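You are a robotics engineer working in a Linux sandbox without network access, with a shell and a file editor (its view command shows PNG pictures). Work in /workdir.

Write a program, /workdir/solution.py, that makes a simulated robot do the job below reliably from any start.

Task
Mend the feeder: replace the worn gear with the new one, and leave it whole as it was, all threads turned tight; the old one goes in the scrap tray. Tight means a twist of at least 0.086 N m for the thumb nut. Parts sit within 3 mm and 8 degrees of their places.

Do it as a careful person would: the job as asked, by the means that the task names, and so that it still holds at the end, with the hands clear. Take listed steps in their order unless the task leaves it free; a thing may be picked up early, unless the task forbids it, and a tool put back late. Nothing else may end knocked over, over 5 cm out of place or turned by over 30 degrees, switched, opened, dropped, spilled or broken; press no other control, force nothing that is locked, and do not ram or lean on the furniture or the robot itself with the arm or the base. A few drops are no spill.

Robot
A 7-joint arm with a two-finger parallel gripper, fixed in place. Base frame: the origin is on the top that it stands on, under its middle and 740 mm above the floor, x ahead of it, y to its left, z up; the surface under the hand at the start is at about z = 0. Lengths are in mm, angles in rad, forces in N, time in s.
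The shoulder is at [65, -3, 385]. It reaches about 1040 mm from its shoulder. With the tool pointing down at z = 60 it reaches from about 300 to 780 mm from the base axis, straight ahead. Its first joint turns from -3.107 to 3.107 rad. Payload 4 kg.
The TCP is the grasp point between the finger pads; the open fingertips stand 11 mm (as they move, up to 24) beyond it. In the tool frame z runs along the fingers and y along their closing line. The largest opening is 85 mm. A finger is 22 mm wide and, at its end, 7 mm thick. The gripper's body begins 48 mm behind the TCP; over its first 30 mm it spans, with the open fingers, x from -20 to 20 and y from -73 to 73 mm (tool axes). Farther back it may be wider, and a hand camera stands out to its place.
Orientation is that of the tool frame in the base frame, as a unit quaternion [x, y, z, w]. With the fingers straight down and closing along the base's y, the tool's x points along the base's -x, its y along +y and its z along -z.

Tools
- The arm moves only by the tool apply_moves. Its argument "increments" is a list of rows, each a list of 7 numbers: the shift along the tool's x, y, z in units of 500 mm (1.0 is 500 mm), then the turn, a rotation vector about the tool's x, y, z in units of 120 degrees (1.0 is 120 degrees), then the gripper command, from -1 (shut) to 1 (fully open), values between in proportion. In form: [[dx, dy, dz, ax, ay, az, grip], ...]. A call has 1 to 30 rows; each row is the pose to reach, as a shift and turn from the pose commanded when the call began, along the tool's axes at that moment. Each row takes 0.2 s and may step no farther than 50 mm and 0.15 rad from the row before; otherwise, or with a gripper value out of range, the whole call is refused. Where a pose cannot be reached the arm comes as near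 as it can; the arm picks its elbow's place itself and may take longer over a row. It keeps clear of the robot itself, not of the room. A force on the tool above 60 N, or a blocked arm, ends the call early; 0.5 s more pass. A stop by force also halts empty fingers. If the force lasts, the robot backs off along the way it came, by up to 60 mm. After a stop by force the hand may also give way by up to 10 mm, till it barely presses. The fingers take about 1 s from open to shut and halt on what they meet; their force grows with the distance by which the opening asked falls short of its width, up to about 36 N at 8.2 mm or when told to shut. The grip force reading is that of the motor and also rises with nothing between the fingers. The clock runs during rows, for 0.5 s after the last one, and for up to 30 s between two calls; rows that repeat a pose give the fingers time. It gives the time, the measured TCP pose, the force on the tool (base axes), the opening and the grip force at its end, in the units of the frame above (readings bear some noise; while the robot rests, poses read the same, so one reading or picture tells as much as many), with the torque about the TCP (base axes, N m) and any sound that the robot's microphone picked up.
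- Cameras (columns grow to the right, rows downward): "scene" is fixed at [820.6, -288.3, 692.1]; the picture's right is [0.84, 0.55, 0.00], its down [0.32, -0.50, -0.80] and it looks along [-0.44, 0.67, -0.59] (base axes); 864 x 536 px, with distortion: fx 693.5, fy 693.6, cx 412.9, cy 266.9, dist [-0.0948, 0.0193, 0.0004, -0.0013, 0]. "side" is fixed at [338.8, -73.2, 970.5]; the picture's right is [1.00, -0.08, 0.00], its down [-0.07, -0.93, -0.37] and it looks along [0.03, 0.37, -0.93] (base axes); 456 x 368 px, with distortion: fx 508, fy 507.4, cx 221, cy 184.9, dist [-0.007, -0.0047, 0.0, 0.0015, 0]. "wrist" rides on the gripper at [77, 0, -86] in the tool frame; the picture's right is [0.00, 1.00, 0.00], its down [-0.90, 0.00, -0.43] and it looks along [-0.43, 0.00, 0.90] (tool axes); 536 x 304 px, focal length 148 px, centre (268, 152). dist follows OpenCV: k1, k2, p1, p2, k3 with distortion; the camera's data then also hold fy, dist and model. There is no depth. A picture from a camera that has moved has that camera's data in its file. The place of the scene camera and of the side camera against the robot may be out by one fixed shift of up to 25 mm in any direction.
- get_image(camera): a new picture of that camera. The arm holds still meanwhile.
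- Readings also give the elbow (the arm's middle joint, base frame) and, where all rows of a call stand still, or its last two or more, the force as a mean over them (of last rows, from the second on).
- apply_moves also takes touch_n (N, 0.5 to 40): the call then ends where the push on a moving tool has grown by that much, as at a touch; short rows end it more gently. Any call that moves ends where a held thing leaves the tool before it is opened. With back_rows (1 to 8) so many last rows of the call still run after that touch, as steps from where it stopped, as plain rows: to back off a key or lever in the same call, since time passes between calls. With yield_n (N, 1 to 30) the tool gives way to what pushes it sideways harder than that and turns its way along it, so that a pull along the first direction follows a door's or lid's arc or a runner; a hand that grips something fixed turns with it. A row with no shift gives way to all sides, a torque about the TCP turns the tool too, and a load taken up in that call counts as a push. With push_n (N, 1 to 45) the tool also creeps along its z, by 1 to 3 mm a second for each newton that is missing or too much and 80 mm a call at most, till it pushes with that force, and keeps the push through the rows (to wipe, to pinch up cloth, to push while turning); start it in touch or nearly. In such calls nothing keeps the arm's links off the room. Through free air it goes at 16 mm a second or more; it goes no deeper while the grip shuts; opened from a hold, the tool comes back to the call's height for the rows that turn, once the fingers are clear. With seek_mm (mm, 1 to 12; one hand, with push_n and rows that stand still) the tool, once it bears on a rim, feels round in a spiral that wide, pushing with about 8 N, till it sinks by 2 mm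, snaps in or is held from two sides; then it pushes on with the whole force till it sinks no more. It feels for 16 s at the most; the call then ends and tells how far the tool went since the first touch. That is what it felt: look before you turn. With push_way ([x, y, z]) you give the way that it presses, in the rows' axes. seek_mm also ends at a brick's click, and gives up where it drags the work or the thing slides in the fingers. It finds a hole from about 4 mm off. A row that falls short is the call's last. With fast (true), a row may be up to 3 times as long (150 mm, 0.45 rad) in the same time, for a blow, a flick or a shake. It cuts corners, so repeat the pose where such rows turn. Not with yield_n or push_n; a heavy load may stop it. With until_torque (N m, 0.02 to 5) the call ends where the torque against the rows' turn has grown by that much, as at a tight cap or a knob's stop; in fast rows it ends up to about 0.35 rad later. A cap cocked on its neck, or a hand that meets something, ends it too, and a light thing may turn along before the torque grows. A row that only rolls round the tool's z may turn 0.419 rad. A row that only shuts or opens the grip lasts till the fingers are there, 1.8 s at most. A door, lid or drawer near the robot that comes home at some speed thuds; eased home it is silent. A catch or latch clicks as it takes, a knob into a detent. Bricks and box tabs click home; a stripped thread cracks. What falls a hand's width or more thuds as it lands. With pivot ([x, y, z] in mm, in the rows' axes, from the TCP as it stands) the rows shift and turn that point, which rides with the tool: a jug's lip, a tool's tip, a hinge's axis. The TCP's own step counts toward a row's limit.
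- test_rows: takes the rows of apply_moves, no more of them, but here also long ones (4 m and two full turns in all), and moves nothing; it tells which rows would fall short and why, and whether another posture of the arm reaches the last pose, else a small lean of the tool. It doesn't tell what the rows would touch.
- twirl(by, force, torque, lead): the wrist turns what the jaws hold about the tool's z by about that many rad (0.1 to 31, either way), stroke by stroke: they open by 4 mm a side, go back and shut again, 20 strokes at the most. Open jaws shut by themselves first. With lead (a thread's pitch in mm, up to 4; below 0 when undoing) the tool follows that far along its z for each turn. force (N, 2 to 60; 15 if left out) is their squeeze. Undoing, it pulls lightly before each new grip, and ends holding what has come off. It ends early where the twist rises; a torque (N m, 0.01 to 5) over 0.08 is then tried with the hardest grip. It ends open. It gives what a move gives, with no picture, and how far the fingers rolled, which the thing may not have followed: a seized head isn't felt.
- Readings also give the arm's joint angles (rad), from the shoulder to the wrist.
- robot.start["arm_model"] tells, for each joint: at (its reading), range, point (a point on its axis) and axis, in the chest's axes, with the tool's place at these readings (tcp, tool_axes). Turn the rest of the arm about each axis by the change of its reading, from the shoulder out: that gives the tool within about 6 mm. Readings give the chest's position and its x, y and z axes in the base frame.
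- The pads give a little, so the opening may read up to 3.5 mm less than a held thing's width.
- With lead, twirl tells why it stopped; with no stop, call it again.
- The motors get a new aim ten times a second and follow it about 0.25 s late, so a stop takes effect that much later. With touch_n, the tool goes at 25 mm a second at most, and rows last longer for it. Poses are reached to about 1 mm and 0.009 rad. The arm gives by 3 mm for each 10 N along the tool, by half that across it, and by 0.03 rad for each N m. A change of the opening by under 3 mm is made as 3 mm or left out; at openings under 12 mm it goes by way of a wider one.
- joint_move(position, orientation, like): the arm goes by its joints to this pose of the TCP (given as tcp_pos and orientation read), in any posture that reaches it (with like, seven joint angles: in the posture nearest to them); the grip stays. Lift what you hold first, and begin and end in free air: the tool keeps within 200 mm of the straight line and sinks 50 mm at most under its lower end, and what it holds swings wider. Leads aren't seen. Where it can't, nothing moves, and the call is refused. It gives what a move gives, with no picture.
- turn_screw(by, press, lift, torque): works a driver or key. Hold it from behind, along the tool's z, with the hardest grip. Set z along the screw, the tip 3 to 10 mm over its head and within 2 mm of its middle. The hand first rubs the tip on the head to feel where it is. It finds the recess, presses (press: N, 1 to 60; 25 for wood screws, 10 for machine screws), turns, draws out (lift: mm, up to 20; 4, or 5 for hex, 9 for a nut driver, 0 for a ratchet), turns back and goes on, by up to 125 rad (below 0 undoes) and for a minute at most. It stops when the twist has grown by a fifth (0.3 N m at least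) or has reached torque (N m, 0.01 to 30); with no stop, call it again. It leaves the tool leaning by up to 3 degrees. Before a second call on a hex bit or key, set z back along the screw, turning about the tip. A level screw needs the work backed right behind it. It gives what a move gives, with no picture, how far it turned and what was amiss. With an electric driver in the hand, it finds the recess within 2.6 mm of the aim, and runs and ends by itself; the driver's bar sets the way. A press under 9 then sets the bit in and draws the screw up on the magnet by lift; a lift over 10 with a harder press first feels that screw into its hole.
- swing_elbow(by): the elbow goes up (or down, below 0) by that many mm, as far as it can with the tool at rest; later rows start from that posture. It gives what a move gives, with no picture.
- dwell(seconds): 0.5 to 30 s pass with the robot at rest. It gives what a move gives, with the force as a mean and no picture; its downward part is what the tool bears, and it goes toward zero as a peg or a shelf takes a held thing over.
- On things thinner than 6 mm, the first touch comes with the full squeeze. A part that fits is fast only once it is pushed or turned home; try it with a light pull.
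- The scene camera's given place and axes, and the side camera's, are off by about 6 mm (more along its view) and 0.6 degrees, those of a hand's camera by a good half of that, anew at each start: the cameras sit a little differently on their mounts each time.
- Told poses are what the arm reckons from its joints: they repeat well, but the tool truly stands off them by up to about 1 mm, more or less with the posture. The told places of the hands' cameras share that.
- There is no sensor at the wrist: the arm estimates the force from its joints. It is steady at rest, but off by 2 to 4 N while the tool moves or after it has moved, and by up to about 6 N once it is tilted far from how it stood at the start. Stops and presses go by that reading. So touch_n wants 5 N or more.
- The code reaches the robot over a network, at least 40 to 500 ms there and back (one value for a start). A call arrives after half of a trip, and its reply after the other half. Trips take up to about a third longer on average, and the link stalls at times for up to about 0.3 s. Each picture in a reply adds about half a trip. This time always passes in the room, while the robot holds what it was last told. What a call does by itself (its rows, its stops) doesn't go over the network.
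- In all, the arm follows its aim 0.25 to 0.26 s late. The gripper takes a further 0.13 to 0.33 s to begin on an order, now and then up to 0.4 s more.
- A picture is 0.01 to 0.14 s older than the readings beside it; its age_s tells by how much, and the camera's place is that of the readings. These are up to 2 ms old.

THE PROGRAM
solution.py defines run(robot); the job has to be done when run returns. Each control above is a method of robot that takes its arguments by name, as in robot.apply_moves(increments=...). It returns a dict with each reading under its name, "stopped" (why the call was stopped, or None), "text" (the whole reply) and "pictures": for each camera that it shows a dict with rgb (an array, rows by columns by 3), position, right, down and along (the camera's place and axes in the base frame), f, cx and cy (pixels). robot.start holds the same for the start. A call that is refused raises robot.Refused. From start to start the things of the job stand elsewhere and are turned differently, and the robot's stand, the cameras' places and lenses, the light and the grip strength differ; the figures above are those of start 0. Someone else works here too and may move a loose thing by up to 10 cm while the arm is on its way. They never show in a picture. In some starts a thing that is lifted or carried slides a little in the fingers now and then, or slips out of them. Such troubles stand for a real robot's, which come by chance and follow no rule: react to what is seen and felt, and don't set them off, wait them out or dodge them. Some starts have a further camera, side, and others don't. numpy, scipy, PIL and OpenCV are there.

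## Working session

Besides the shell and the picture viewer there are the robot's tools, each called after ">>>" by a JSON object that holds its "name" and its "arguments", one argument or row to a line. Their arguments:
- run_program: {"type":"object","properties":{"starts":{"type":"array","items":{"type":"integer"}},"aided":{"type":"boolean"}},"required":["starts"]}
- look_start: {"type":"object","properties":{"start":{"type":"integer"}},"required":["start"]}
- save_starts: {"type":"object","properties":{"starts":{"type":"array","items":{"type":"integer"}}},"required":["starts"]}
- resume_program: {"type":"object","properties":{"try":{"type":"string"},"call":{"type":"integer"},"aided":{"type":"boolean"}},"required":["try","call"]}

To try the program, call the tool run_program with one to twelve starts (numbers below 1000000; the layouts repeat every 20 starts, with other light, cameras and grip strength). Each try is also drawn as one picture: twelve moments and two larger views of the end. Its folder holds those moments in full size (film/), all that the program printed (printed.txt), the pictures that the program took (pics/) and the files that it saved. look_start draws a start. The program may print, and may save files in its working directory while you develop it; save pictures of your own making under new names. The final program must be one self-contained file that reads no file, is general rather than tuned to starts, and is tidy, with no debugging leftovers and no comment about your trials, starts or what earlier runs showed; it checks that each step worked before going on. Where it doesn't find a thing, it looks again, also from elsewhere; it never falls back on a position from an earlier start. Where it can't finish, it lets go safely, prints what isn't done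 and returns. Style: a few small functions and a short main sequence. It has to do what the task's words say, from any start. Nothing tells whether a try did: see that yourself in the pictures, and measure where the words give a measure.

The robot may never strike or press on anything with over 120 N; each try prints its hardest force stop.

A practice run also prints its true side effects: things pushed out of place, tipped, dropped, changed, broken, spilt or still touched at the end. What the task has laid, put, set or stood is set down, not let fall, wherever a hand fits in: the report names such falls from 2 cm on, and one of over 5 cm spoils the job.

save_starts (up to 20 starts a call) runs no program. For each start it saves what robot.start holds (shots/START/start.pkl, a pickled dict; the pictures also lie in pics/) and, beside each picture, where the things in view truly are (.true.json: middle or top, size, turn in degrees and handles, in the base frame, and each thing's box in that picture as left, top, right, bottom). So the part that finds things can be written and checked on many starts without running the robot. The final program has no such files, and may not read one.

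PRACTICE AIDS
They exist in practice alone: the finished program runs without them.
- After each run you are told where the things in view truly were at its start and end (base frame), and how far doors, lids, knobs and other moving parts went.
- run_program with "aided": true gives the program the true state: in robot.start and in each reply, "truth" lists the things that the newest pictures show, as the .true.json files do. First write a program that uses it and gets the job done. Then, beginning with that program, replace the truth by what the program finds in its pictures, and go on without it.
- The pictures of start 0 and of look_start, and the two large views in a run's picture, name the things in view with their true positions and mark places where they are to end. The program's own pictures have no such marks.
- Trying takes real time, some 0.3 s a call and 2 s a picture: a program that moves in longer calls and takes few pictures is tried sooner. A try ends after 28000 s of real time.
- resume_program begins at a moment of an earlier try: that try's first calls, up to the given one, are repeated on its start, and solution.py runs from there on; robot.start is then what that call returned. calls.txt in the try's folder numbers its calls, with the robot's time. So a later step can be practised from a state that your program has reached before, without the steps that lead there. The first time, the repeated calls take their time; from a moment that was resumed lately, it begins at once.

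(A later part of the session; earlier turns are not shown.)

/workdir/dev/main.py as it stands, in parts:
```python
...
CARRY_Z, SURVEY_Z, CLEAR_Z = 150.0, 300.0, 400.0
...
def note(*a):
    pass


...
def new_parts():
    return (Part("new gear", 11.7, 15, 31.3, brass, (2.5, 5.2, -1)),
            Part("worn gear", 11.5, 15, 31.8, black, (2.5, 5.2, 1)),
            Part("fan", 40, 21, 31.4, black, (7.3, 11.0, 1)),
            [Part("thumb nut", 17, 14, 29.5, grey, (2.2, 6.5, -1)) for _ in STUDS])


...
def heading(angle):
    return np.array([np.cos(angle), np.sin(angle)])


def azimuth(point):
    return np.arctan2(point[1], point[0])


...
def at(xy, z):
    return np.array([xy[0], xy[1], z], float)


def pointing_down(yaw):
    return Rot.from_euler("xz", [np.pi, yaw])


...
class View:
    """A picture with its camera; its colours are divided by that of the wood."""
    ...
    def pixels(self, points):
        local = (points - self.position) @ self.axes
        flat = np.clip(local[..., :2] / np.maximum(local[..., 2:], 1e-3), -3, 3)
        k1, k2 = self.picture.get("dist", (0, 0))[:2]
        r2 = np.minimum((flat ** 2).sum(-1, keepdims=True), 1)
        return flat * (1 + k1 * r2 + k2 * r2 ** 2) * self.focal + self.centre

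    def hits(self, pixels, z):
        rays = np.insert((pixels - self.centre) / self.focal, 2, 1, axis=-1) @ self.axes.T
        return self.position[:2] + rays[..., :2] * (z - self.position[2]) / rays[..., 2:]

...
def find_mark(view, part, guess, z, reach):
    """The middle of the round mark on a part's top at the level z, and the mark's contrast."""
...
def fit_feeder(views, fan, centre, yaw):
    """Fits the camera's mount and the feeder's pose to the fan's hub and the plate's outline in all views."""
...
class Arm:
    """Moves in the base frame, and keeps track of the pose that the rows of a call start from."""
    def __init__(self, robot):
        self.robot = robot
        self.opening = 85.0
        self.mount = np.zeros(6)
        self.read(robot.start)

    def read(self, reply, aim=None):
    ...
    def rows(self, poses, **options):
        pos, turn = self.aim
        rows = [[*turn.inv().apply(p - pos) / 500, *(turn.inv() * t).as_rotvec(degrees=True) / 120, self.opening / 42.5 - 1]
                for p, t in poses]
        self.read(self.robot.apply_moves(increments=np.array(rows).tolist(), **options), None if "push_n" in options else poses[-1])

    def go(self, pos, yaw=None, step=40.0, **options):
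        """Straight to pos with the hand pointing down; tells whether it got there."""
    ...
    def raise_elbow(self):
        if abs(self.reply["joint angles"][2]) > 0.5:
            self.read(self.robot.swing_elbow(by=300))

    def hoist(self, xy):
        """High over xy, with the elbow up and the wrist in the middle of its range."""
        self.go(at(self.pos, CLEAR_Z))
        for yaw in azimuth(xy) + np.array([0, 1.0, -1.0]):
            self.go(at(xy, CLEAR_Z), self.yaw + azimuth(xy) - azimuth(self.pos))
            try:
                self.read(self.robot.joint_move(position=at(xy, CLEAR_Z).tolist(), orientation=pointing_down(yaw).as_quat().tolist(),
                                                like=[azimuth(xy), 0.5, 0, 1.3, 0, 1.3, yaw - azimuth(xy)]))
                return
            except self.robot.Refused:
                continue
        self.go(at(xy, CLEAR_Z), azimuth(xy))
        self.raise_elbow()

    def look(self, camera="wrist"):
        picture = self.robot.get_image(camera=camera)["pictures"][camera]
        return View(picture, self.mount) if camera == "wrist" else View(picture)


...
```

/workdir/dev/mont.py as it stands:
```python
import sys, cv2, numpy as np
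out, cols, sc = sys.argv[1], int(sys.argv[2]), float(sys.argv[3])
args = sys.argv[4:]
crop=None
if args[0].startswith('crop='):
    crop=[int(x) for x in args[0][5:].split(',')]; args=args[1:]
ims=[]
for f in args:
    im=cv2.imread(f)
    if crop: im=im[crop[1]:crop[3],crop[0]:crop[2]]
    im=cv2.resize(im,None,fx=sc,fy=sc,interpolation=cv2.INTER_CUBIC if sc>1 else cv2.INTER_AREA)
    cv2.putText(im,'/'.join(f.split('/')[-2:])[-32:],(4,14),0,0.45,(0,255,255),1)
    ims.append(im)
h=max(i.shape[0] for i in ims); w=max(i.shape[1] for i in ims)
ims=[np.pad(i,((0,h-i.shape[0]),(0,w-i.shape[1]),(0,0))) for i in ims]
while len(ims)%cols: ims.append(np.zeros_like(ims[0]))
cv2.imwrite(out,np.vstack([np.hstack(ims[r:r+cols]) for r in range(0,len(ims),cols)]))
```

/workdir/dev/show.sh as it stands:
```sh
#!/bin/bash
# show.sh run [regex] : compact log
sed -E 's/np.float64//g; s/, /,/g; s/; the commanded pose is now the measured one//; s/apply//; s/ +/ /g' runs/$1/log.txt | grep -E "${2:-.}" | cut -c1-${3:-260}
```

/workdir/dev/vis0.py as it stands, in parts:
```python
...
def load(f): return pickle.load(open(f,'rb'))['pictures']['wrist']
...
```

View /tmp/m2.png

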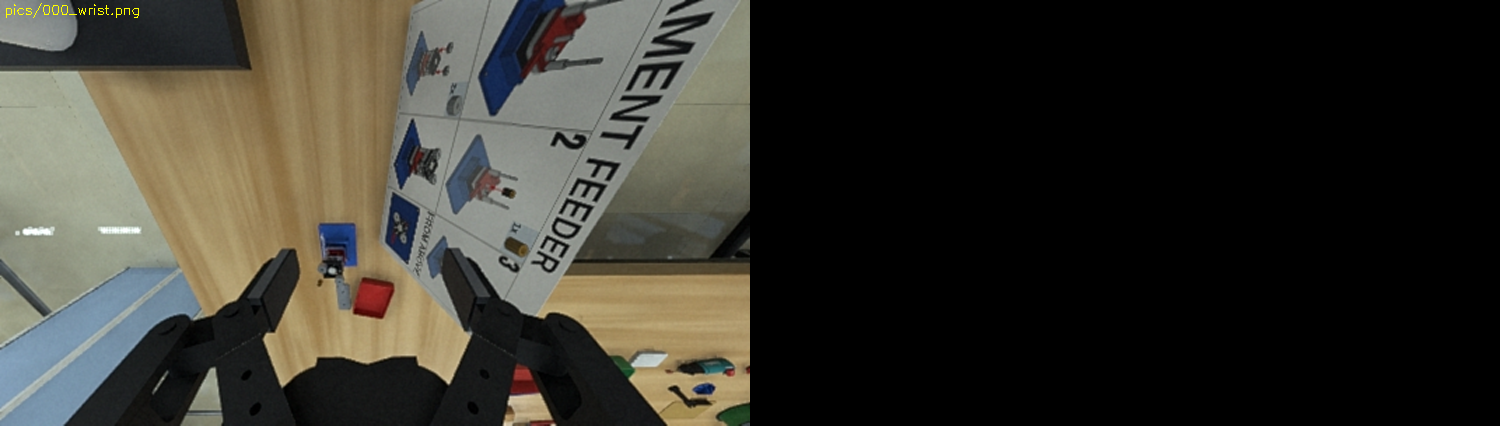

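View /tmp/m.png

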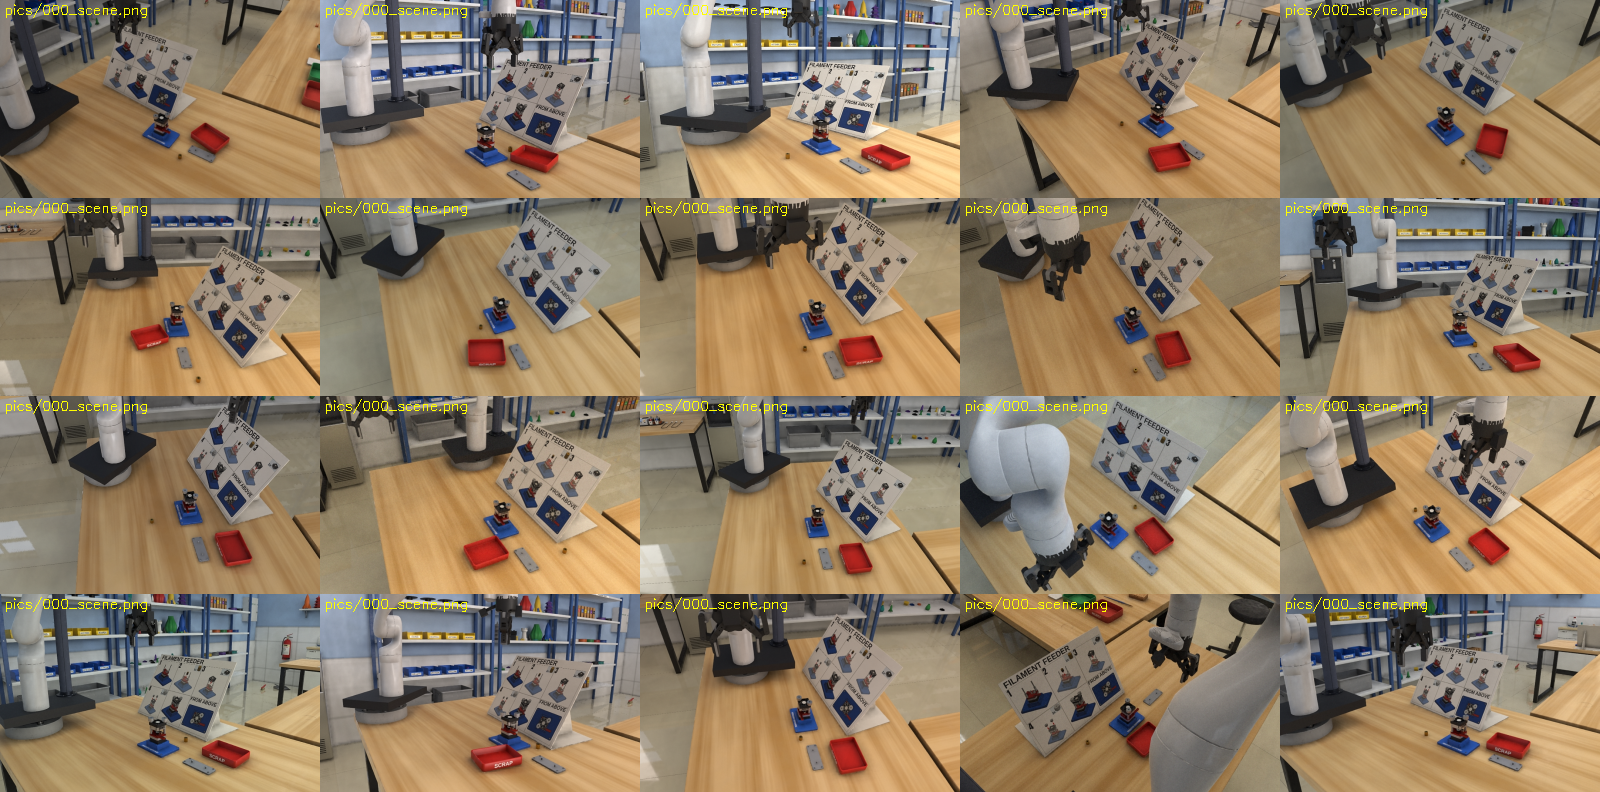

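```bash
cd /workdir; cat > dev/x2.py <<'E'

def run(robot):
    arm = Arm(robot)
    S = np.array([60., 0])
    arm.go(at(arm.pos, 400))
    az = azimuth(arm.pos[:2] - S)
    def jm(a, r, z, dy=0.0):
        try:
            arm.read(robot.joint_move(position=at(S + r * heading(a), z).tolist(), orientation=pointing_down(a + dy).as_quat().tolist(), like=[a, .4, 0, 1.3, 0, 1.3, dy]))
            note('ok', a, r, z, arm.reply['joint angles'], arm.reply['elbow']); return True
        except robot.Refused: return False
    arm.go(at(S + 520 * heading(az), 560), az + 1.57)
    note(arm.reply['joint angles'], arm.reply['elbow'])
    arm.look()
    for sgn in (1, -1):
        p, t = arm.aim
        arm.rows([(p, t * Rot.from_euler('x', sgn * k * 0.1)) for k in range(1, 7)]); arm.look()
        arm.rows([(p, t * Rot.from_euler('x', sgn * k * 0.1)) for k in range(5, -1, -1)])
    for r, z in ((520, 560), (400, 560), (400, 650), (300, 650), (600, 450), (700, 400)):
        if jm(az, r, z) and jm(1.5, r, z): break
    arm.look('scene'); arm.look('side')
E
cat dev/main.py dev/x2.py dev/wrap.py > solution.py
```

```text
(no output)
```

>>> {"name": "run_program", "arguments": {
  "starts": [2],
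  "aided": true
}}

```text
start 2: the program ran to its end; ended at 7 s after 8 calls; force stops 0; side effects: none; picture: runs/016_start2/film.png
truly, at the start (base frame, mm): new gear middle [124.0, 350.0, 8.0], turned -2.0 degrees; cooling fan middle [7.0, 431.0, 81.0], turned 45.0 degrees; thumb nut middle [7.0, 453.0, 98.0], turned 45.0 degrees; thumb nut middle [7.0, 409.0, 98.0], turned 45.0 degrees; worn gear middle [7.0, 431.0, 59.0], turned 45.0 degrees; scrap tray top [67.0, 640.0, 4.0], turned 45.0 degrees; leaflet middle [-276.0, 449.0, 133.0], turned 60.0 degrees
truly, at the end (base frame, mm): new gear middle [124.0, 350.0, 8.0], turned -2.0 degrees; cooling fan middle [7.0, 431.0, 81.0], turned 45.0 degrees; thumb nut middle [7.0, 453.0, 98.0], turned 45.0 degrees; thumb nut middle [7.0, 409.0, 98.0], turned 45.0 degrees; worn gear middle [7.0, 431.0, 59.0], turned 45.0 degrees; scrap tray top [67.0, 640.0, 4.0], turned 45.0 degrees
answer
Refused: row 1 steps farther than a row can; nothing moved
```

```bash
cd /workdir; dev/show.sh 016_start2 '#|REF|MORE|STOP' 200; python3 dev/mont.py /tmp/m2.png 3 1 $(ls runs/016_start2/pics/*wrist.png | tail -3)
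```

```text
 MORE {'out of reach,approached as far as the arm can': "row 6 (row 6: the arm would meet the robot's body; short by 9.0 mm and 0.035 rad)"}
 # [2.601,0.616,0.885,0.63,-0.518,2.032,1.778] [-148.0,134.0,724.9]
 MORE {'out of reach,approached as far as the arm can': 'row 1 (row 1: joint 6 at its end (1 is at the shoulder); short by 0.0 mm and 0.105 rad)'}
_moves REFUSED row 1 steps farther than a row can; nothing moved
```

View /tmp/m2.png

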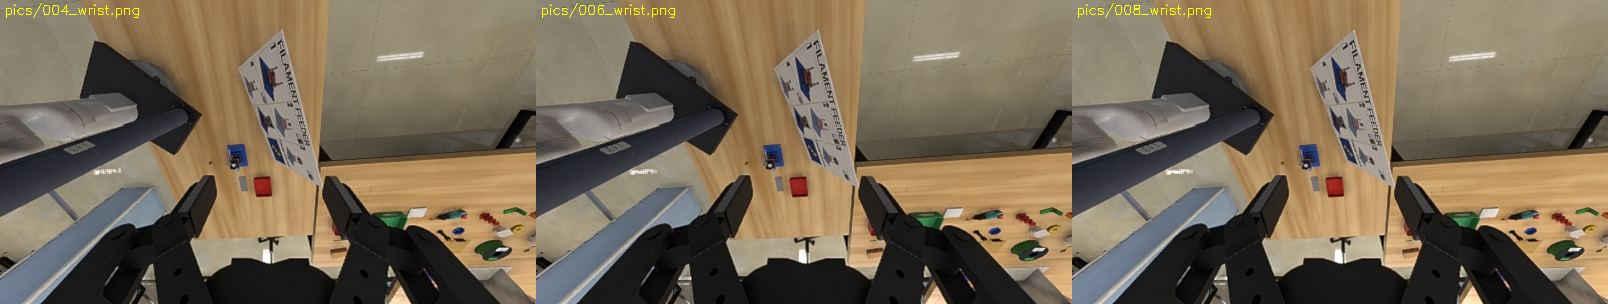

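```bash
cd /workdir; python3 - <<'E'
import sys,pickle; sys.path.insert(0,'dev')
from main import *
d=pickle.load(open('runs/016_start2/v001.pkl','rb')); v=View(d['pic']); print(v.position)
for p in [(183,117),(201,115),(175,153),(95,42),(80,89)]: print(p,v.hits(np.array(p,float),88).round())
st=pickle.load(open('shots/2/start.pkl','rb'))
ims=[]
for v,im in [(v,d['pic']['rgb'])]+[(View(st['pictures'][c]),st['pictures'][c]['rgb']) for c in ('scene','side','wrist')]:
    im=im[...,::-1].copy()
    for z in range(100,1000,100):
        u=v.pixels(np.array([-30,160,z],float)); cv2.circle(im,tuple(u.astype(int).tolist()),3,(0,255,0),-1)
    ims.append(cv2.resize(im,None,fx=400/im.shape[0],fy=400/im.shape[0]))
w=max(i.shape[1] for i in ims); ims=[np.pad(i,((0,0),(0,w-i.shape[1]),(0,0))) for i in ims]
cv2.imwrite('/tmp/m.png',np.vstack([np.hstack(ims[:2]),np.hstack(ims[2:])]))
E
```

```text
[-345.8  331.2  637.8]
(183, 117) [-50. 169.]
(201, 115) [-100.  216.]
(175, 153) [109. 211.]
(95, 42) [ -88. -141.]
(80, 89) [  90. -146.]
```

View /tmp/m.png

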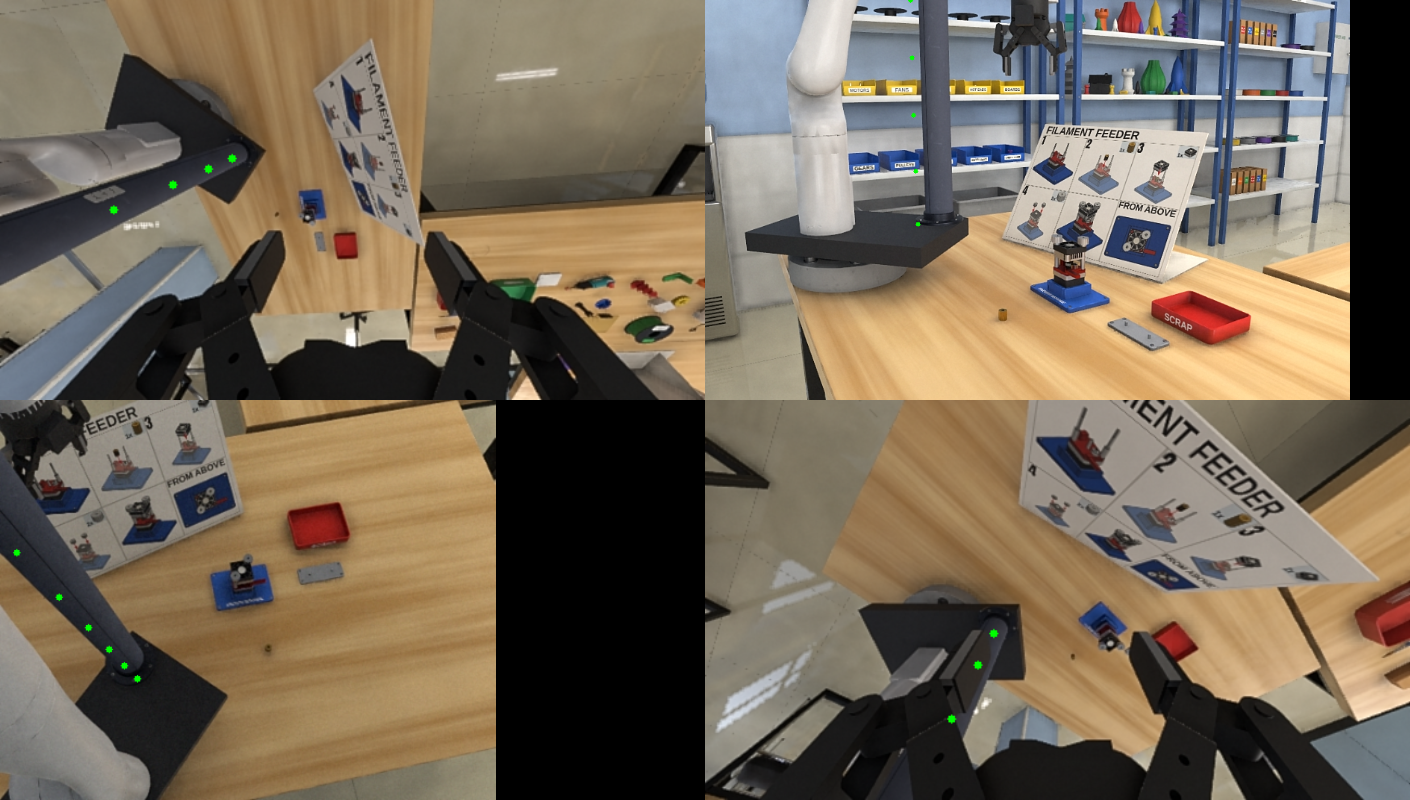

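```bash
cd /workdir; cat > dev/x2.py <<'E'

def run(robot):
    arm = Arm(robot)
    S = np.array([60., 0])
    az = azimuth(arm.pos[:2] - S)
    def jm(a, r, z, dy=0.0):
        try:
            arm.read(robot.joint_move(position=at(S + r * heading(a), z).tolist(), orientation=pointing_down(a + dy).as_quat().tolist(), like=[a, .2, 0, 1.3, 0, 1.6, dy]))
            note('ok', a, r, z, arm.reply['joint angles'], arm.reply['elbow']); return True
        except robot.Refused: note('no', a, r, z); return False
    for r, z in ((400, 480), (380, 520), (350, 560), (320, 600), (300, 630), (250, 650)):
        if jm(az, r, z) and jm(1.45, r, z): break
    else:
        arm.go(at(S + 350 * heading(az), 560), az)
        for a in np.linspace(az, 1.45, 8):
            arm.go(at(S + 350 * heading(a), 560), a); note(arm.reply['joint angles'], arm.reply['elbow'])
    jm(azimuth(np.array([7, 431]) - S), 434, 400)
    arm.look('scene'); arm.look('side')
E
cat dev/main.py dev/x2.py dev/wrap.py > solution.py
```

```text
(no output)
```

>>> {"name": "run_program", "arguments": {
  "starts": [2],
  "aided": true
}}

```text
start 2: the program ran to its end; ended at 11 s after 18 calls; force stops 0; side effects: none; picture: runs/017_start2/film.png
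truly, at the start (base frame, mm): new gear middle [124.0, 350.0, 8.0], turned -2.0 degrees; cooling fan middle [7.0, 431.0, 81.0], turned 45.0 degrees; thumb nut middle [7.0, 453.0, 98.0], turned 45.0 degrees; thumb nut middle [7.0, 409.0, 98.0], turned 45.0 degrees; worn gear middle [7.0, 431.0, 59.0], turned 45.0 degrees; scrap tray top [67.0, 640.0, 4.0], turned 45.0 degrees; leaflet middle [-276.0, 449.0, 133.0], turned 60.0 degrees
truly, at the end (base frame, mm): new gear middle [124.0, 350.0, 8.0], turned -2.0 degrees; cooling fan middle [7.0, 431.0, 81.0], turned 45.0 degrees; thumb nut middle [7.0, 453.0, 98.0], turned 45.0 degrees; thumb nut middle [7.0, 409.0, 98.0], turned 45.0 degrees; worn gear middle [7.0, 431.0, 59.0], turned 45.0 degrees; scrap tray top [67.0, 640.0, 4.0], turned 45.0 degrees; leaflet middle [-276.0, 449.0, 133.0], turned 60.0 degrees
```

```bash
cd /workdir; dev/show.sh 017_start2 '#|REF|MORE|STOP' 200
```

```text
joint_move jm REFUSED it found no way there; nothing moved
 # no 2.309 400 480
joint_move jm REFUSED it found no way there; nothing moved
 # no 2.309 380 520
joint_move jm REFUSED it found no way there; nothing moved
 # no 2.309 350 560
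joint_move jm REFUSED it found no way there; nothing moved
 # no 2.309 320 600
joint_move jm REFUSED it found no way there; nothing moved
 # no 2.309 300 630
joint_move jm REFUSED it found no way there; nothing moved
 # no 2.309 250 650
 MORE {'out of reach,approached as far as the arm can': "row 3 (row 3: the arm would meet the robot's body; short by 18.0 mm and 0.087 rad)"}
 MORE {'out of reach,approached as far as the arm can': "row 1 (row 1: the arm would meet the robot's body; short by 25.0 mm and 0.105 rad)"}
 # [2.974,0.232,0.859,1.543,-0.173,1.445,0.754] [-39.2,24.1,793.0]
 MORE {'out of reach,approached as far as the arm can': "row 1 (row 1: the arm would meet the robot's body; short by 22.0 mm and 0.105 rad)"}
 # [2.974,0.232,0.859,1.543,-0.173,1.445,0.754] [-39.2,24.1,793.0]
 MORE {'out of reach,approached as far as the arm can': "row 1 (row 1: the arm would meet the robot's body; short by 22.0 mm and 0.122 rad)"}
 # [2.974,0.232,0.859,1.543,-0.173,1.445,0.754] [-39.2,24.1,793.0]
 MORE {'out of reach,approached as far as the arm can': "row 1 (row 1: the arm would meet the robot's body; short by 23.0 mm and 0.122 rad)"}
 # [2.974,0.232,0.859,1.543,-0.173,1.445,0.754] [-39.2,24.1,793.0]
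 MORE {'out of reach,approached as far as the arm can': "row 1 (row 1: the arm would meet the robot's body; short by 24.0 mm and 0.122 rad)"}
 # [2.974,0.232,0.859,1.543,-0.173,1.445,0.754] [-39.2,24.1,793.0]
 MORE {'out of reach,approached as far as the arm can': "row 1 (row 1: the arm would meet the robot's body; short by 25.0 mm and 0.122 rad)"}
 # [2.974,0.232,0.859,1.543,-0.173,1.445,0.754] [-39.2,24.1,793.0]
 MORE {'out of reach,approached as far as the arm can': "row 1 (row 1: the arm would meet the robot's body; short by 27.0 mm and 0.122 rad)"}
 # [2.974,0.232,0.859,1.543,-0.173,1.445,0.754] [-39.2,24.1,793.0]
 MORE {'out of reach,approached as far as the arm can': "row 1 (row 1: the arm would meet the robot's body; short by 28.0 mm and 0.122 rad)"}
 # [2.974,0.232,0.859,1.543,-0.173,1.445,0.754] [-39.2,24.1,793.0]
joint_move jm REFUSED it found no way there; nothing moved
 # no 1.693 434 400
```

```bash
cd /workdir; python3 - <<'E'
s=open('dev/main.py').read()
a=s.index("    def hoist(self, xy):"); b=s.index("    def look(self")
s=s[:a]+'''    def swing_to(self, bearing, reach, z):
        """By the joints to a pose with the elbow up and the wrist in the middle of its range."""
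        lean = (reach - 350) / 450
        try:
            self.read(self.robot.joint_move(position=at(self.base + reach * heading(bearing), z).tolist(),
                                            orientation=pointing_down(bearing).as_quat().tolist(),
                                            like=[bearing, lean, 0, 1.6 - lean, 0, 1.5, 0]))
            return True
        except self.robot.Refused:
            return False

    def hoist(self, xy):
        """High over xy. Where the stand's post bars the way, the arm backs off it, folds up and turns inside it."""
        goal, reach = azimuth(xy - self.base), np.linalg.norm(xy - self.base)
        self.go(at(self.pos, CLEAR_Z))
        if self.swing_to(goal, reach, CLEAR_Z):
            return
        here = azimuth(self.pos[:2] - self.base)
        side = np.sign(here - goal)
        back, past = np.clip(here + 0.6 * side, -2.9, 2.9), goal - 0.6 * side
        self.go(at(self.base + 420 * heading(back), CLEAR_Z + 50), self.yaw + back - here)
        for pose in ((back, 400, 480), (back, 100, 560), (past, 100, 560), (past, 400, 480), (goal, reach, CLEAR_Z)):
            arrived = self.swing_to(*pose)
            note(pose, arrived, self.reply['joint angles'], self.reply['elbow'])
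        if not arrived:
            self.go(at(xy, CLEAR_Z), goal)
            self.raise_elbow()

'''+s[b:]
s=s.replace("""        self.mount = np.zeros(6)
        self.read(robot.start)""","""        self.mount = np.zeros(6)
        self.base = np.array(robot.start["arm_model"]["point"][0][:2])
        self.read(robot.start)""")
open('dev/main.py','w').write(s)
E
cat dev/main.py dev/wrap.py > solution.py
```

```text
(no output)
```

>>> {"name": "run_program", "arguments": {
  "starts": [2],
  "aided": true
}}

```text
start 2: the program ran to its end; ended at 1031 s after 180 calls; force stops 0; side effects: none; picture: runs/018_start2/film.png
truly, at the start (base frame, mm): new gear middle [124.0, 350.0, 8.0], turned -2.0 degrees; cooling fan middle [7.0, 431.0, 81.0], turned 45.0 degrees; thumb nut middle [7.0, 453.0, 98.0], turned 45.0 degrees; thumb nut middle [7.0, 409.0, 98.0], turned 45.0 degrees; worn gear middle [7.0, 431.0, 59.0], turned 45.0 degrees; scrap tray top [67.0, 640.0, 4.0], turned 45.0 degrees; leaflet middle [-276.0, 449.0, 133.0], turned 60.0 degrees
truly, at the end (base frame, mm): new gear middle [7.0, 432.0, 59.0], turned 45.0 degrees; cooling fan middle [7.0, 432.0, 80.0], turned 45.0 degrees; thumb nut middle [7.0, 453.0, 98.0], turned -146.0 degrees; thumb nut middle [7.0, 409.0, 98.0], turned 158.0 degrees; worn gear middle [67.0, 638.0, 12.0], turned 45.0 degrees; scrap tray top [67.0, 640.0, 4.0], turned 45.0 degrees; leaflet middle [-276.0, 449.0, 133.0], turned 60.0 degrees; scrap tray middle [67.0, 640.0, 13.0], turned 45.0 degrees
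```

```bash
cd /workdir; dev/show.sh 018_start2 '# \(|REF|MORE|STOP|twirl|Retry' 200 | head -50
```

```text
joint_move swing_to<hoist<find_feeder REFUSED it found no way there; nothing moved
 # ((2.9),400,480) True [2.796,0.208,-0.129,1.388,0.028,1.545,-0.021] [-19.0,34.2,796.9]
 # ((2.9),100,560) True [2.695,-0.482,-0.065,1.688,-0.028,1.936,0.134] [239.0,-80.1,757.1]
 # ((1.134055622409285),100,560) True [1.18,-0.48,0.019,1.688,0.01,1.932,-0.026] [-8.9,-181.9,758.1]
 # ((1.134055622409285),400,480) True [1.131,0.206,0.0,1.388,0.002,1.548,0.002] [101.2,75.1,797.0]
joint_move swing_to<hoist<find_feeder REFUSED it found no way there; nothing moved
 # ((1.734055622409285),(456.82449790302013),400.0) False [1.131,0.206,0.0,1.388,0.002,1.548,0.002] [101.2,75.1,797.0]
 34 twirl0 twirl<unscrew t131 p[7.4,452.4,121.9] y-51.3 tl[-0.5 0.2] F[-3.4,-0.5,-0.8] Tz-0.02 w27.3/0 j3 -1.1 j7 2.8 {'by': -31,'lead': -0.7} {'fingers rolled': -16.406,'strokes': 6} 
 35 twirl0 twirl<unscrew t200 p[7.3,452.7,123.2] y-51.8 tl[-0.8 -0.3] F[-1.2,-1.1,0.3] Tz0.03 w26.4/0 j3 -1.1 j7 2.8 {'by': -31,'lead': -0.7} {'fingers rolled': -12.566,'strokes': 5} 
 36 twirl0 twirl<unscrew t250 p[6.5,452.8,129.7] y-51.8 tl[-0.7 -0.3] F[-0.7,-0.6,-1.9] Tz0.01 w17.1/37 j3 -1.1 j7 2.8 {'by': -31,'lead': -0.7} {'fingers rolled': -9.425,'strokes': 4} STOP it has come
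 44 10 set_down<put_by t266 p[130.2,406.6,29.1] y74.3 tl[-0.3 -0.1] F[-1.4,0.0,1.5] Tz0.22 w17.1/37 j3 -0.1 j7 -0.3 {'touch_n': 6.0} STOP stopped in row 9: the force on the tool changed by as much as 
 51 twirl0 twirl<unscrew t350 p[7.5,408.5,121.1] y-41.2 tl[-0.2 -0.3] F[-1.1,0.0,0.1] Tz0.12 w27.3/0 j3 -1.1 j7 2.8 {'by': -31,'lead': -0.7} {'fingers rolled': -16.581,'strokes': 6} 
 52 twirl0 twirl<unscrew t418 p[7.0,408.9,123.2] y-41.8 tl[ 0.3 -0.7] F[-1.6,-0.9,-0.5] Tz-0.05 w26.4/0 j3 -1.1 j7 2.8 {'by': -31,'lead': -0.7} {'fingers rolled': -12.566,'strokes': 5} 
 53 twirl0 twirl<unscrew t468 p[5.8,409.6,130.0] y-41.7 tl[ 0.6 -0.6] F[-0.9,-0.4,0.0] Tz-0.01 w17.1/37 j3 -1.1 j7 2.8 {'by': -31,'lead': -0.7} {'fingers rolled': -9.425,'strokes': 4} STOP it has come
 61 10 set_down<put_by t484 p[147.5,475.3,29.4] y119.1 tl[ 0.1 -0.1] F[-1.2,0.9,0.6] Tz0.15 w17.1/37 j3 -0.3 j7 0.3 {'touch_n': 6.0} STOP stopped in row 9: the force on the tool changed by as much as 
 74 10 set_down<put_by t505 p[177.4,356.0,31.7] y0.3 tl[0.1 0. ] F[-1.2,0.3,1.0] Tz0.06 w40.0/36 j3 0.1 j7 -1.0 {'touch_n': 6.0} STOP stopped in row 9: the force on the tool changed by as much as was 
 87 10 set_down<scrap t527 p[67.6,639.0,36.1] y45.1 tl[-0. 0.1] F[-2.7,-1.4,-0.3] Tz0.18 w11.5/37 j3 -0.0 j7 -0.8 {'touch_n': 6.0} STOP stopped in row 10: the force on the tool changed by as much as w
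105 11 fit_on t553 p[6.4,430.1,82.5] y45.0 tl[ 0. -0.1] F[-1.6,1.0,0.7] Tz0.13 w11.5/37 j3 0.0 j7 -0.9 {'touch_n': 6.0} STOP stopped in row 11: the force on the tool changed by as much as was asked; t
124 20 fit_on t578 p[7.2,430.6,121.6] y135.3 tl[0.3 0. ] F[-2.5,0.2,-0.4] Tz0.14 w40.0/36 j3 -0.4 j7 0.2 {'touch_n': 6.0} STOP stopped in row 11: the force on the tool changed by as much as was asked;
125 4 press<fit_on t582 p[6.9,431.4,101.5] y134.9 tl[-0.1 0. ] F[-2.7,-1.0,-0.3] Tz0.09 w40.0/36 j3 -0.4 j7 0.1 {'push_n': 12,'seek_mm': 3} {'the tool went since the first touch': [-0.1,0.6,-20.0]} ST
143 7 fit_on<screw_on t604 p[7.1,452.6,125.0] y89.2 tl[0.1 0.1] F[-1.7,1.0,0.7] Tz0.12 w17.1/36 j3 -0.2 j7 -0.4 {'touch_n': 6.0} STOP stopped in row 7: the force on the tool changed by as much as was 
145 twirl0 twirl<screw_on t669 p[7.5,452.3,124.6] y-31.3 tl[-0.2 0.1] F[-1.4,-0.1,-0.3] Tz0.1 w26.4/0 j3 0.2 j7 -2.0 {'by': 31,'lead': 0.7,'torque': 0.18} {'fingers rolled': 14.661,'strokes': 6} 
146 twirl0 twirl<screw_on t730 p[6.6,453.2,123.4] y-61.6 tl[-0.1 0.5] F[-1.9,0.0,0.7] Tz0.09 w26.4/0 j3 0.3 j7 -2.4 {'by': 31,'lead': 0.7,'torque': 0.18} {'fingers rolled': 13.107,'strokes': 5} 
147 twirl0 twirl<screw_on t797 p[7.0,452.0,122.6] y86.6 tl[-0.4 0.1] F[-2.1,-0.2,-0.5] Tz0.14 w26.4/0 j3 -0.5 j7 -0.7 {'by': 31,'lead': 0.7,'torque': 0.18} {'fingers rolled': 9.652,'strokes': 6} STOP 
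 MORE {'out of reach,approached as far as the arm can': 'row 1'}
167 7 fit_on<screw_on t819 p[6.6,410.3,127.6] y89.2 tl[-0.2 -0.3] F[-1.5,-0.1,1.0] Tz0.04 w17.1/37 j3 -0.3 j7 -0.4 {'touch_n': 6.0} STOP stopped in row 7: the force on the tool changed by as much as w
169 twirl0 twirl<screw_on t885 p[7.0,408.7,122.0] y-51.5 tl[-0.4 0.3] F[-3.6,-0.3,1.0] Tz0.03 w26.4/0 j3 0.3 j7 -2.2 {'by': 31,'lead': 0.7,'torque': 0.18} {'fingers rolled': 15.027,'strokes': 6} 
170 twirl0 twirl<screw_on t949 p[7.2,408.3,120.5] y-61.4 tl[-0.2 0.9] F[-2.6,-0.5,-1.2] Tz0.01 w26.4/0 j3 0.3 j7 -2.4 {'by': 31,'lead': 0.7,'torque': 0.18} {'fingers rolled': 12.741,'strokes': 5} 
171 twirl0 twirl<screw_on t1023 p[7.6,408.7,120.0] y64.2 tl[-0.3 0.9] F[-2.1,-0.1,1.2] Tz0.08 w26.4/0 j3 -0.5 j7 -1.2 {'by': 31,'lead': 0.7,'torque': 0.18} {'fingers rolled': 11.222,'strokes': 6} STOP
 MORE {'out of reach,approached as far as the arm can': 'row 1'}
```

```bash
cd /workdir; cat > dev/sum.py <<'E'
import sys,re,glob,numpy as np
for d in sys.argv[1:]:
    L=open(d+'/log.txt').read().replace('np.float64','')
    out=[]
    for l in L.splitlines():
        l=l.strip()
        m=re.match(r'# (in_hand|fit2|fit) (new gear|worn gear|fan|thumb nut) (.*)',l)
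        if m:
            v=[float(x) for x in re.findall(r'-?\d+\.?\d*(?:e-?\d+)?',m[3])]
            out.append((f'{m[2][:3]}({v[0]:.1f},{v[1]:.1f})' if m[1]=='in_hand' else f'{"=" if m[1]=="fit" else ">"}{v[0]:.1f}'))
        m=re.match(r'# inspect (.*?) \[(.*?)\] \[(.*?)\] \[(.*?)\] (.*)',l)
        if m:
            a,c=[np.array(m[k].split(),float) for k in (2,4)]; out.append(f'|i{np.linalg.norm(a-c):.1f}/{float(m[5]):.1f}')
        if 'left the tool' in l: out.append('SLIP')
    print(d[-8:],' '.join(out))
E
python3 dev/sum.py runs/014_* runs/018_*; grep -h "# fit \[" runs/014_*/log.txt runs/018*/log.txt | sed -E 's/ +/ /g' | cut -c1-110
```

```text
4_start1 fan(1.1,-0.1) wor(-1.0,-0.4) |i0.5/0.8 new(-0.6,0.0) new(-0.6,0.1) =-0.1 >-0.1 |i0.4/1.1 fan(-0.5,0.2) fan(0.2,0.3) =0.2 >0.2 |i0.7/1.0 thu(0.2,-0.1) thu(0.3,-0.2) =-0.2 >-0.2 |i0.5/1.1 thu(0.0,0.3) thu(-0.1,0.2) =-0.2 >-0.3
_start10 SLIP
_start11 fan(-0.2,0.1) wor(-0.5,-0.1) |i8.1/0.3 new(-0.6,0.1) new(-0.4,0.2) =0.4 >0.4 |i0.3/1.0 fan(0.2,-0.3) fan(-0.0,-0.1) =0.0 >0.1 |i0.4/0.5 thu(0.0,0.2) thu(0.5,-0.0) =-0.4 >-0.4 |i0.2/0.6 thu(-0.5,-0.4) thu(-0.5,-0.2) =-0.7 >-0.7
_start14 fan(0.1,-0.0) wor(-0.8,0.5) |i5.9/0.7 new(-0.2,0.1) new(0.4,-0.1) =0.1 >0.0 |i0.4/1.1 fan(-0.3,0.0) fan(-0.1,0.1) =0.8 >0.7 |i0.3/1.0 thu(-0.2,-0.0) thu(0.4,0.2) =0.4 >0.3 |i0.3/0.9 thu(0.2,0.3) thu(0.2,0.5) =-0.1 >-0.1
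4_start2 
4_start3 fan(-0.6,0.1) wor(-1.3,0.2) |i1.8/0.7 new(-0.3,-0.2) new(-0.5,0.5) =0.6 >0.2 |i0.5/1.2 fan(-0.1,0.1) fan(0.1,-0.1) =-0.1 >-0.1 |i1.4/1.1 thu(-0.2,0.3) thu(-0.1,0.0) =0.6 >0.6 |i1.1/1.1 thu(0.6,0.2) thu(-0.4,-0.0) =3.5 >-0.3
4_start4 fan(-0.0,0.1) wor(-0.6,0.5) |i3.8/0.6 new(0.0,-0.1) new(-0.6,-0.3) =15.3 >-0.5 |i1.0/1.0 fan(-0.8,0.0) fan(-0.8,0.3) =-0.2 >-0.1 |i0.8/0.6 thu(-0.2,0.2) thu(-0.2,0.4) =-0.9 >-0.9 |i0.4/0.6 thu(-0.1,0.1) thu(-0.0,0.2) =-0.7 >-0.7
4_start5 fan(0.8,-0.1) wor(-0.9,-0.7) |i0.6/1.2 new(-0.0,-0.3) new(-0.3,-0.1) =0.3 >0.2 |i0.7/1.1 fan(0.4,-0.3) fan(0.5,0.0) =0.5 >0.5 |i0.3/1.6 thu(0.6,-0.0) thu(-0.1,-0.4) =-1.9 >-2.0 |i0.6/1.6 thu(-0.2,-0.3) thu(-0.8,0.0) =-0.5 >-0.5
4_start6 SLIP
4_start7 fan(0.9,0.1) wor(-0.3,0.1) |i3.9/1.3 new(0.1,0.1) new(0.1,0.1) =-0.6 >-0.7 |i0.6/1.1 fan(0.0,0.1) fan(0.3,0.1) =19.9 >-0.2 |i0.6/1.7 thu(0.3,-0.2) thu(0.1,0.1) =-1.1 >-1.2 |i0.8/1.7 thu(0.9,-0.1) thu(0.7,0.2) =-0.1 >-0.1
4_start8 fan(0.1,-0.1) wor(-0.6,-0.2) |i2.8/0.8 new(-0.6,0.2) SLIP
4_start9 fan(0.8,0.5) wor(-0.9,0.4) |i3.8/0.6 new(-1.1,0.1) new(-1.1,0.2) =1.6 >1.6 |i1.0/1.0 fan(0.4,0.2) fan(0.5,0.3) =0.6 >0.3 |i0.9/0.5 thu(-0.1,0.4) thu(-0.3,0.2) =-0.8 >-0.8 |i0.3/0.5 thu(-0.4,-0.1) thu(-0.7,0.2) =0.0 >0.0
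8_start2 fan(0.4,-0.1) wor(-1.7,0.1) |i6.3/1.2 new(1.3,-0.2) new(1.2,-0.2) =0.2 >-0.5 |i0.3/1.2 fan(-0.7,0.1) fan(-0.6,0.3) =20.2 >0.1 |i0.2/1.1 thu(-0.2,-0.3) thu(0.2,-0.2) =-0.2 >-0.2 |i1.1/1.1 thu(0.2,-0.3) thu(-1.4,-0.2) =2.4 >2.3
 # fit [ 3.21 3.83 6.47 0. -0. 0. 410.28 299.67 3.14 60.7 42.47] 0.603 [28, 32, 29, 31, 29, 35] [ 0.08 -0.43 0
 # fit [ -0.35 3.38 1.39 0.01 -0. 0. 431.99 -7.18 2.36 60.84 42.6 ] 0.558 [23, 29, 30, 33, 29, 32] [-0.09 -0.0
 # fit [ 0.29 -1.88 2.35 0.01 0. -0. 509.67 -100.22 3.14 60.62 42.4 ] 0.518 [23, 26, 24, 28, 33, 36] [ 0.05 0.
 # fit [ -1.88 0.82 -0.29 0. -0.01 -0. 310.18 250.13 3.14 60.61 42.42] 0.463 [25, 28, 29, 30, 28, 32] [ 0.02 -
 # fit [ -0.86 3.83 6.24 0. -0. 0. 6.95 430.23 0.78 60.12 42.08] 0.361 [28, 28, 28, 25, 25, 25] [ 0. -0.01 -0.
 # fit [ 1.51 3.11 -3.46 0. 0. 0. 148.46 572.96 0.79 60.62 42.39] 0.457 [27, 28, 29, 34, 30, 35] [ 0.02 -0.12 
 # fit [ 0.53 5.28 0.12 0. -0. -0. 509.74 299.25 3.14 60.51 42.42] 0.566 [28, 31, 29, 33, 29, 33] [ 0.58 -0.22
 # fit [ 0.86 -1.23 10.15 0. 0.01 -0. 459.7 249.94 3.14 60.84 42.43] 0.514 [26, 27, 29, 32, 30, 35] [-0.01 0. 
 # fit [ 1.26 -1.41 0.1 0.01 0. -0. 537.22 -113.13 2.36 60.47 42.33] 0.604 [27, 29, 29, 33, 29, 29] [-0.02 -0.
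 # fit [ 0.31 3.91 -2.72 0. -0. 0. 510.31 249.04 3.14 60.61 42.11] 0.707 [27, 28, 29, 33, 29, 35] [-0.08 0.12 
 # fit [ 0.16 2.59 -0.49 0. 0. -0. 572.23 -147.56 2.36 60.67 42.45] 0.485 [27, 28, 29, 32, 30, 35] [-0.05 -0.1
 # fit [ -0.46 1.13 3.92 0. 0. 0. 537.91 -184. 2.36 60.59 42.35] 0.801 [24, 28, 28, 30, 27, 31] [-0.01 -0.16 0
 # fit [ -0.9 2.58 4.27 0. -0. -0. 7.01 430.38 0.79 60.62 42.35] 0.573 [24, 30, 30, 34, 28, 34] [ 0.43 -0.01 -
```

```bash
cd /workdir; cat > dev/t3.py <<'E'
import sys,pickle,glob,re; sys.path.insert(0,'dev')
from main import *
np.set_printoptions(precision=2,suppress=True,linewidth=220)
P={'new':new_parts()[0],'fan':new_parts()[2],'thu':new_parts()[3][0]}
D=[];
for d in sorted(glob.glob('runs/014_*')+glob.glob('runs/018_*')):
    L=open(d+'/log.txt').read()
    m=np.array(re.search(r'# fit \[(.*?)\]',L)[1].split(),float)
    V=[pickle.load(open(f,'rb')) for f in sorted(glob.glob(d+'/v0*.pkl'))]
    views=[View(v['pic']) for v in V if v['who'].startswith('measure')]
    mount=fit_feeder(views,P['fan'],m[6:8],m[8])[0]; np.save(d+'/mount.npy',mount)
    names=re.findall(r'# in_hand (...)',L); out=[]
    for v in V:
        R=Rot.from_quat(v['state']['orientation']); D.append(R.inv().apply(v['pic']['position']-np.array(v['state']['tcp_pos'])))
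    for n,v in zip(names,[v for v in V if v['who'].startswith('in_hand')]):
        if n=='wor': continue
        pic=dict(v['pic'],position=np.array([77,0,86.]),right=np.array([0,-1,0.]),down=np.array([-.9027,0,-.4303]),along=np.array([-.4303,0,-.9027]))
        part=P[n]; o,c=find_mark(View(pic,mount),part,np.zeros(2),part.height-part.hold,6)
        out.append(f'{n}({o[0]:.1f},{o[1]:.1f})')
    print(d[-7:],*out)
D=np.array(D); print(D.mean(0),D.std(0),np.median(D,0))
st=pickle.load(open('shots/0/start.pkl','rb')); R=Rot.from_quat(st['orientation']); p=st['pictures']['wrist']; print(R.inv().apply(p['position']-np.array(st['tcp_pos'])),R.inv().apply(p['along']).round(4).tolist(), st['orientation'])
E
python3 dev/t3.py
```

```text
_start1 fan(6.0,0.0) new(-0.1,-5.9) new(-0.2,-4.0) fan(6.0,0.0) fan(6.0,0.0) thu(0.8,-5.5) thu(1.0,-5.6) thu(4.2,-2.0) thu(1.0,-5.6)
start10
start11 fan(5.9,0.2) new(-2.8,5.1) new(-2.9,-4.7) fan(5.9,-0.4) fan(5.9,0.6) thu(-2.1,-5.4) thu(-2.3,-4.9) thu(5.8,-1.3) thu(-2.4,-4.3)
start14 fan(6.0,0.0) new(0.4,5.5) new(0.0,3.6) fan(-4.5,3.9) fan(6.0,0.0) thu(0.9,3.9) thu(0.6,-5.6) thu(1.0,4.3) thu(0.5,-5.4)
_start2
_start3 fan(-3.6,4.5) new(2.7,5.1) new(2.5,-3.1) fan(-3.8,-4.5) fan(-3.8,-4.5) thu(3.1,-3.0) thu(3.2,4.6) thu(3.4,-4.0) thu(3.1,4.2)
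_start4 fan(-4.7,3.6) new(2.1,-4.9) new(2.0,-4.4) fan(-3.7,4.6) fan(-4.1,4.3) thu(2.8,-5.0) thu(2.7,4.8) thu(3.6,3.4) thu(2.7,4.8)
_start5 fan(5.6,0.6) new(2.4,1.7) new(0.7,-4.1) fan(5.5,-0.2) fan(5.6,0.9) thu(-5.4,-2.6) thu(0.4,-0.8) thu(-5.4,-2.6) thu(4.1,0.5)
_start6
_start7 fan(-1.7,5.7) new(3.7,4.6) new(3.7,-4.0) fan(-1.4,5.7) fan(-1.8,5.6) thu(4.3,-3.9) thu(4.2,-3.3) thu(4.7,-3.5) thu(4.2,3.3)
_start8 fan(-5.8,-1.2) new(1.0,-4.7)
_start9 fan(6.0,0.0) new(2.4,5.2) new(0.3,4.8) fan(6.0,0.0) fan(6.0,0.0) thu(0.5,-4.6) thu(-0.1,-2.4) thu(0.6,-5.2) thu(-0.2,-2.1)
_start2 fan(6.0,0.0) new(-0.9,-5.3) new(-0.5,5.3) fan(6.0,0.0) fan(6.0,0.0) thu(0.3,5.3) thu(0.7,5.8) thu(-0.1,-5.7) thu(5.7,0.7)
[ 77.5   -0.05 -85.65] [0.27 0.29 0.31] [ 77.48  -0.05 -85.65]
[ 77.33  -0.17 -85.56] [-0.4288, 0.0012, 0.9034] [-0.001, 1.0, 0.001, 0.001]
```

```bash
cd /workdir; sed -i 's/down=np.array(\[-.9027,0,-.4303\])/down=np.array([-.9027,0,.4303])/; s/\[77,0,86.\]/[77.5,0,85.65]/' dev/t3.py; python3 dev/t3.py | head -13
```

```text
_start1 fan(1.5,-0.2) new(-0.7,-0.2) new(-0.7,-0.2) fan(-0.1,-0.1) fan(0.0,-0.1) thu(0.5,-0.2) thu(0.5,-0.2) thu(0.1,-0.2) thu(0.1,-0.1)
start10
start11 fan(0.6,0.2) new(0.1,0.1) new(-0.2,-0.1) fan(0.1,0.1) fan(0.2,0.1) thu(0.1,0.1) thu(0.2,0.1) thu(-0.5,0.2) thu(-0.6,0.1)
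start14 fan(-0.1,-0.1) new(0.7,-0.2) new(0.5,-0.2) fan(-0.0,-0.1) fan(0.1,-0.1) thu(0.8,-0.1) thu(0.7,-0.1) thu(0.3,-0.2) thu(0.3,-0.2)
_start2
_start3 fan(-0.6,-0.1) new(-0.2,-0.2) new(-0.2,-0.3) fan(-0.0,-0.2) fan(-0.0,-0.2) thu(0.6,-0.2) thu(0.6,-0.3) thu(0.4,-0.3) thu(0.3,-0.1)
_start4 fan(-0.0,-0.2) new(-0.4,-0.0) new(-0.6,0.1) fan(-0.7,-0.0) fan(-0.6,-0.1) thu(-0.3,-0.1) thu(-0.4,0.0) thu(-0.1,-0.1) thu(-0.1,-0.1)
_start5 fan(1.1,-0.1) new(0.8,-0.1) new(0.7,-0.1) fan(1.3,-0.2) fan(1.3,-0.2) thu(0.6,-0.2) thu(-0.3,-0.1) thu(-0.5,-0.1) thu(-0.5,-0.1)
_start6
_start7 fan(1.0,-0.0) new(-0.3,-0.1) new(-0.3,-0.1) fan(-0.2,-0.0) fan(-0.2,-0.0) thu(-0.4,0.1) thu(-0.5,0.0) thu(1.1,-0.0) thu(1.1,0.0)
_start8 fan(0.6,-0.2) new(-0.5,-0.2)
_start9 fan(0.8,-0.3) new(0.7,-0.2) new(0.1,-0.1) fan(0.3,-0.2) fan(0.4,-0.3) thu(-0.4,-0.2) thu(-0.3,-0.3) thu(-0.2,-0.2) thu(-0.2,-0.3)
_start2 fan(0.6,0.1) new(1.6,0.0) new(1.5,-0.1) fan(-0.1,-0.1) fan(-0.1,-0.0) thu(-0.0,0.1) thu(0.1,0.1) thu(0.2,0.1) thu(-1.5,-0.1)
```

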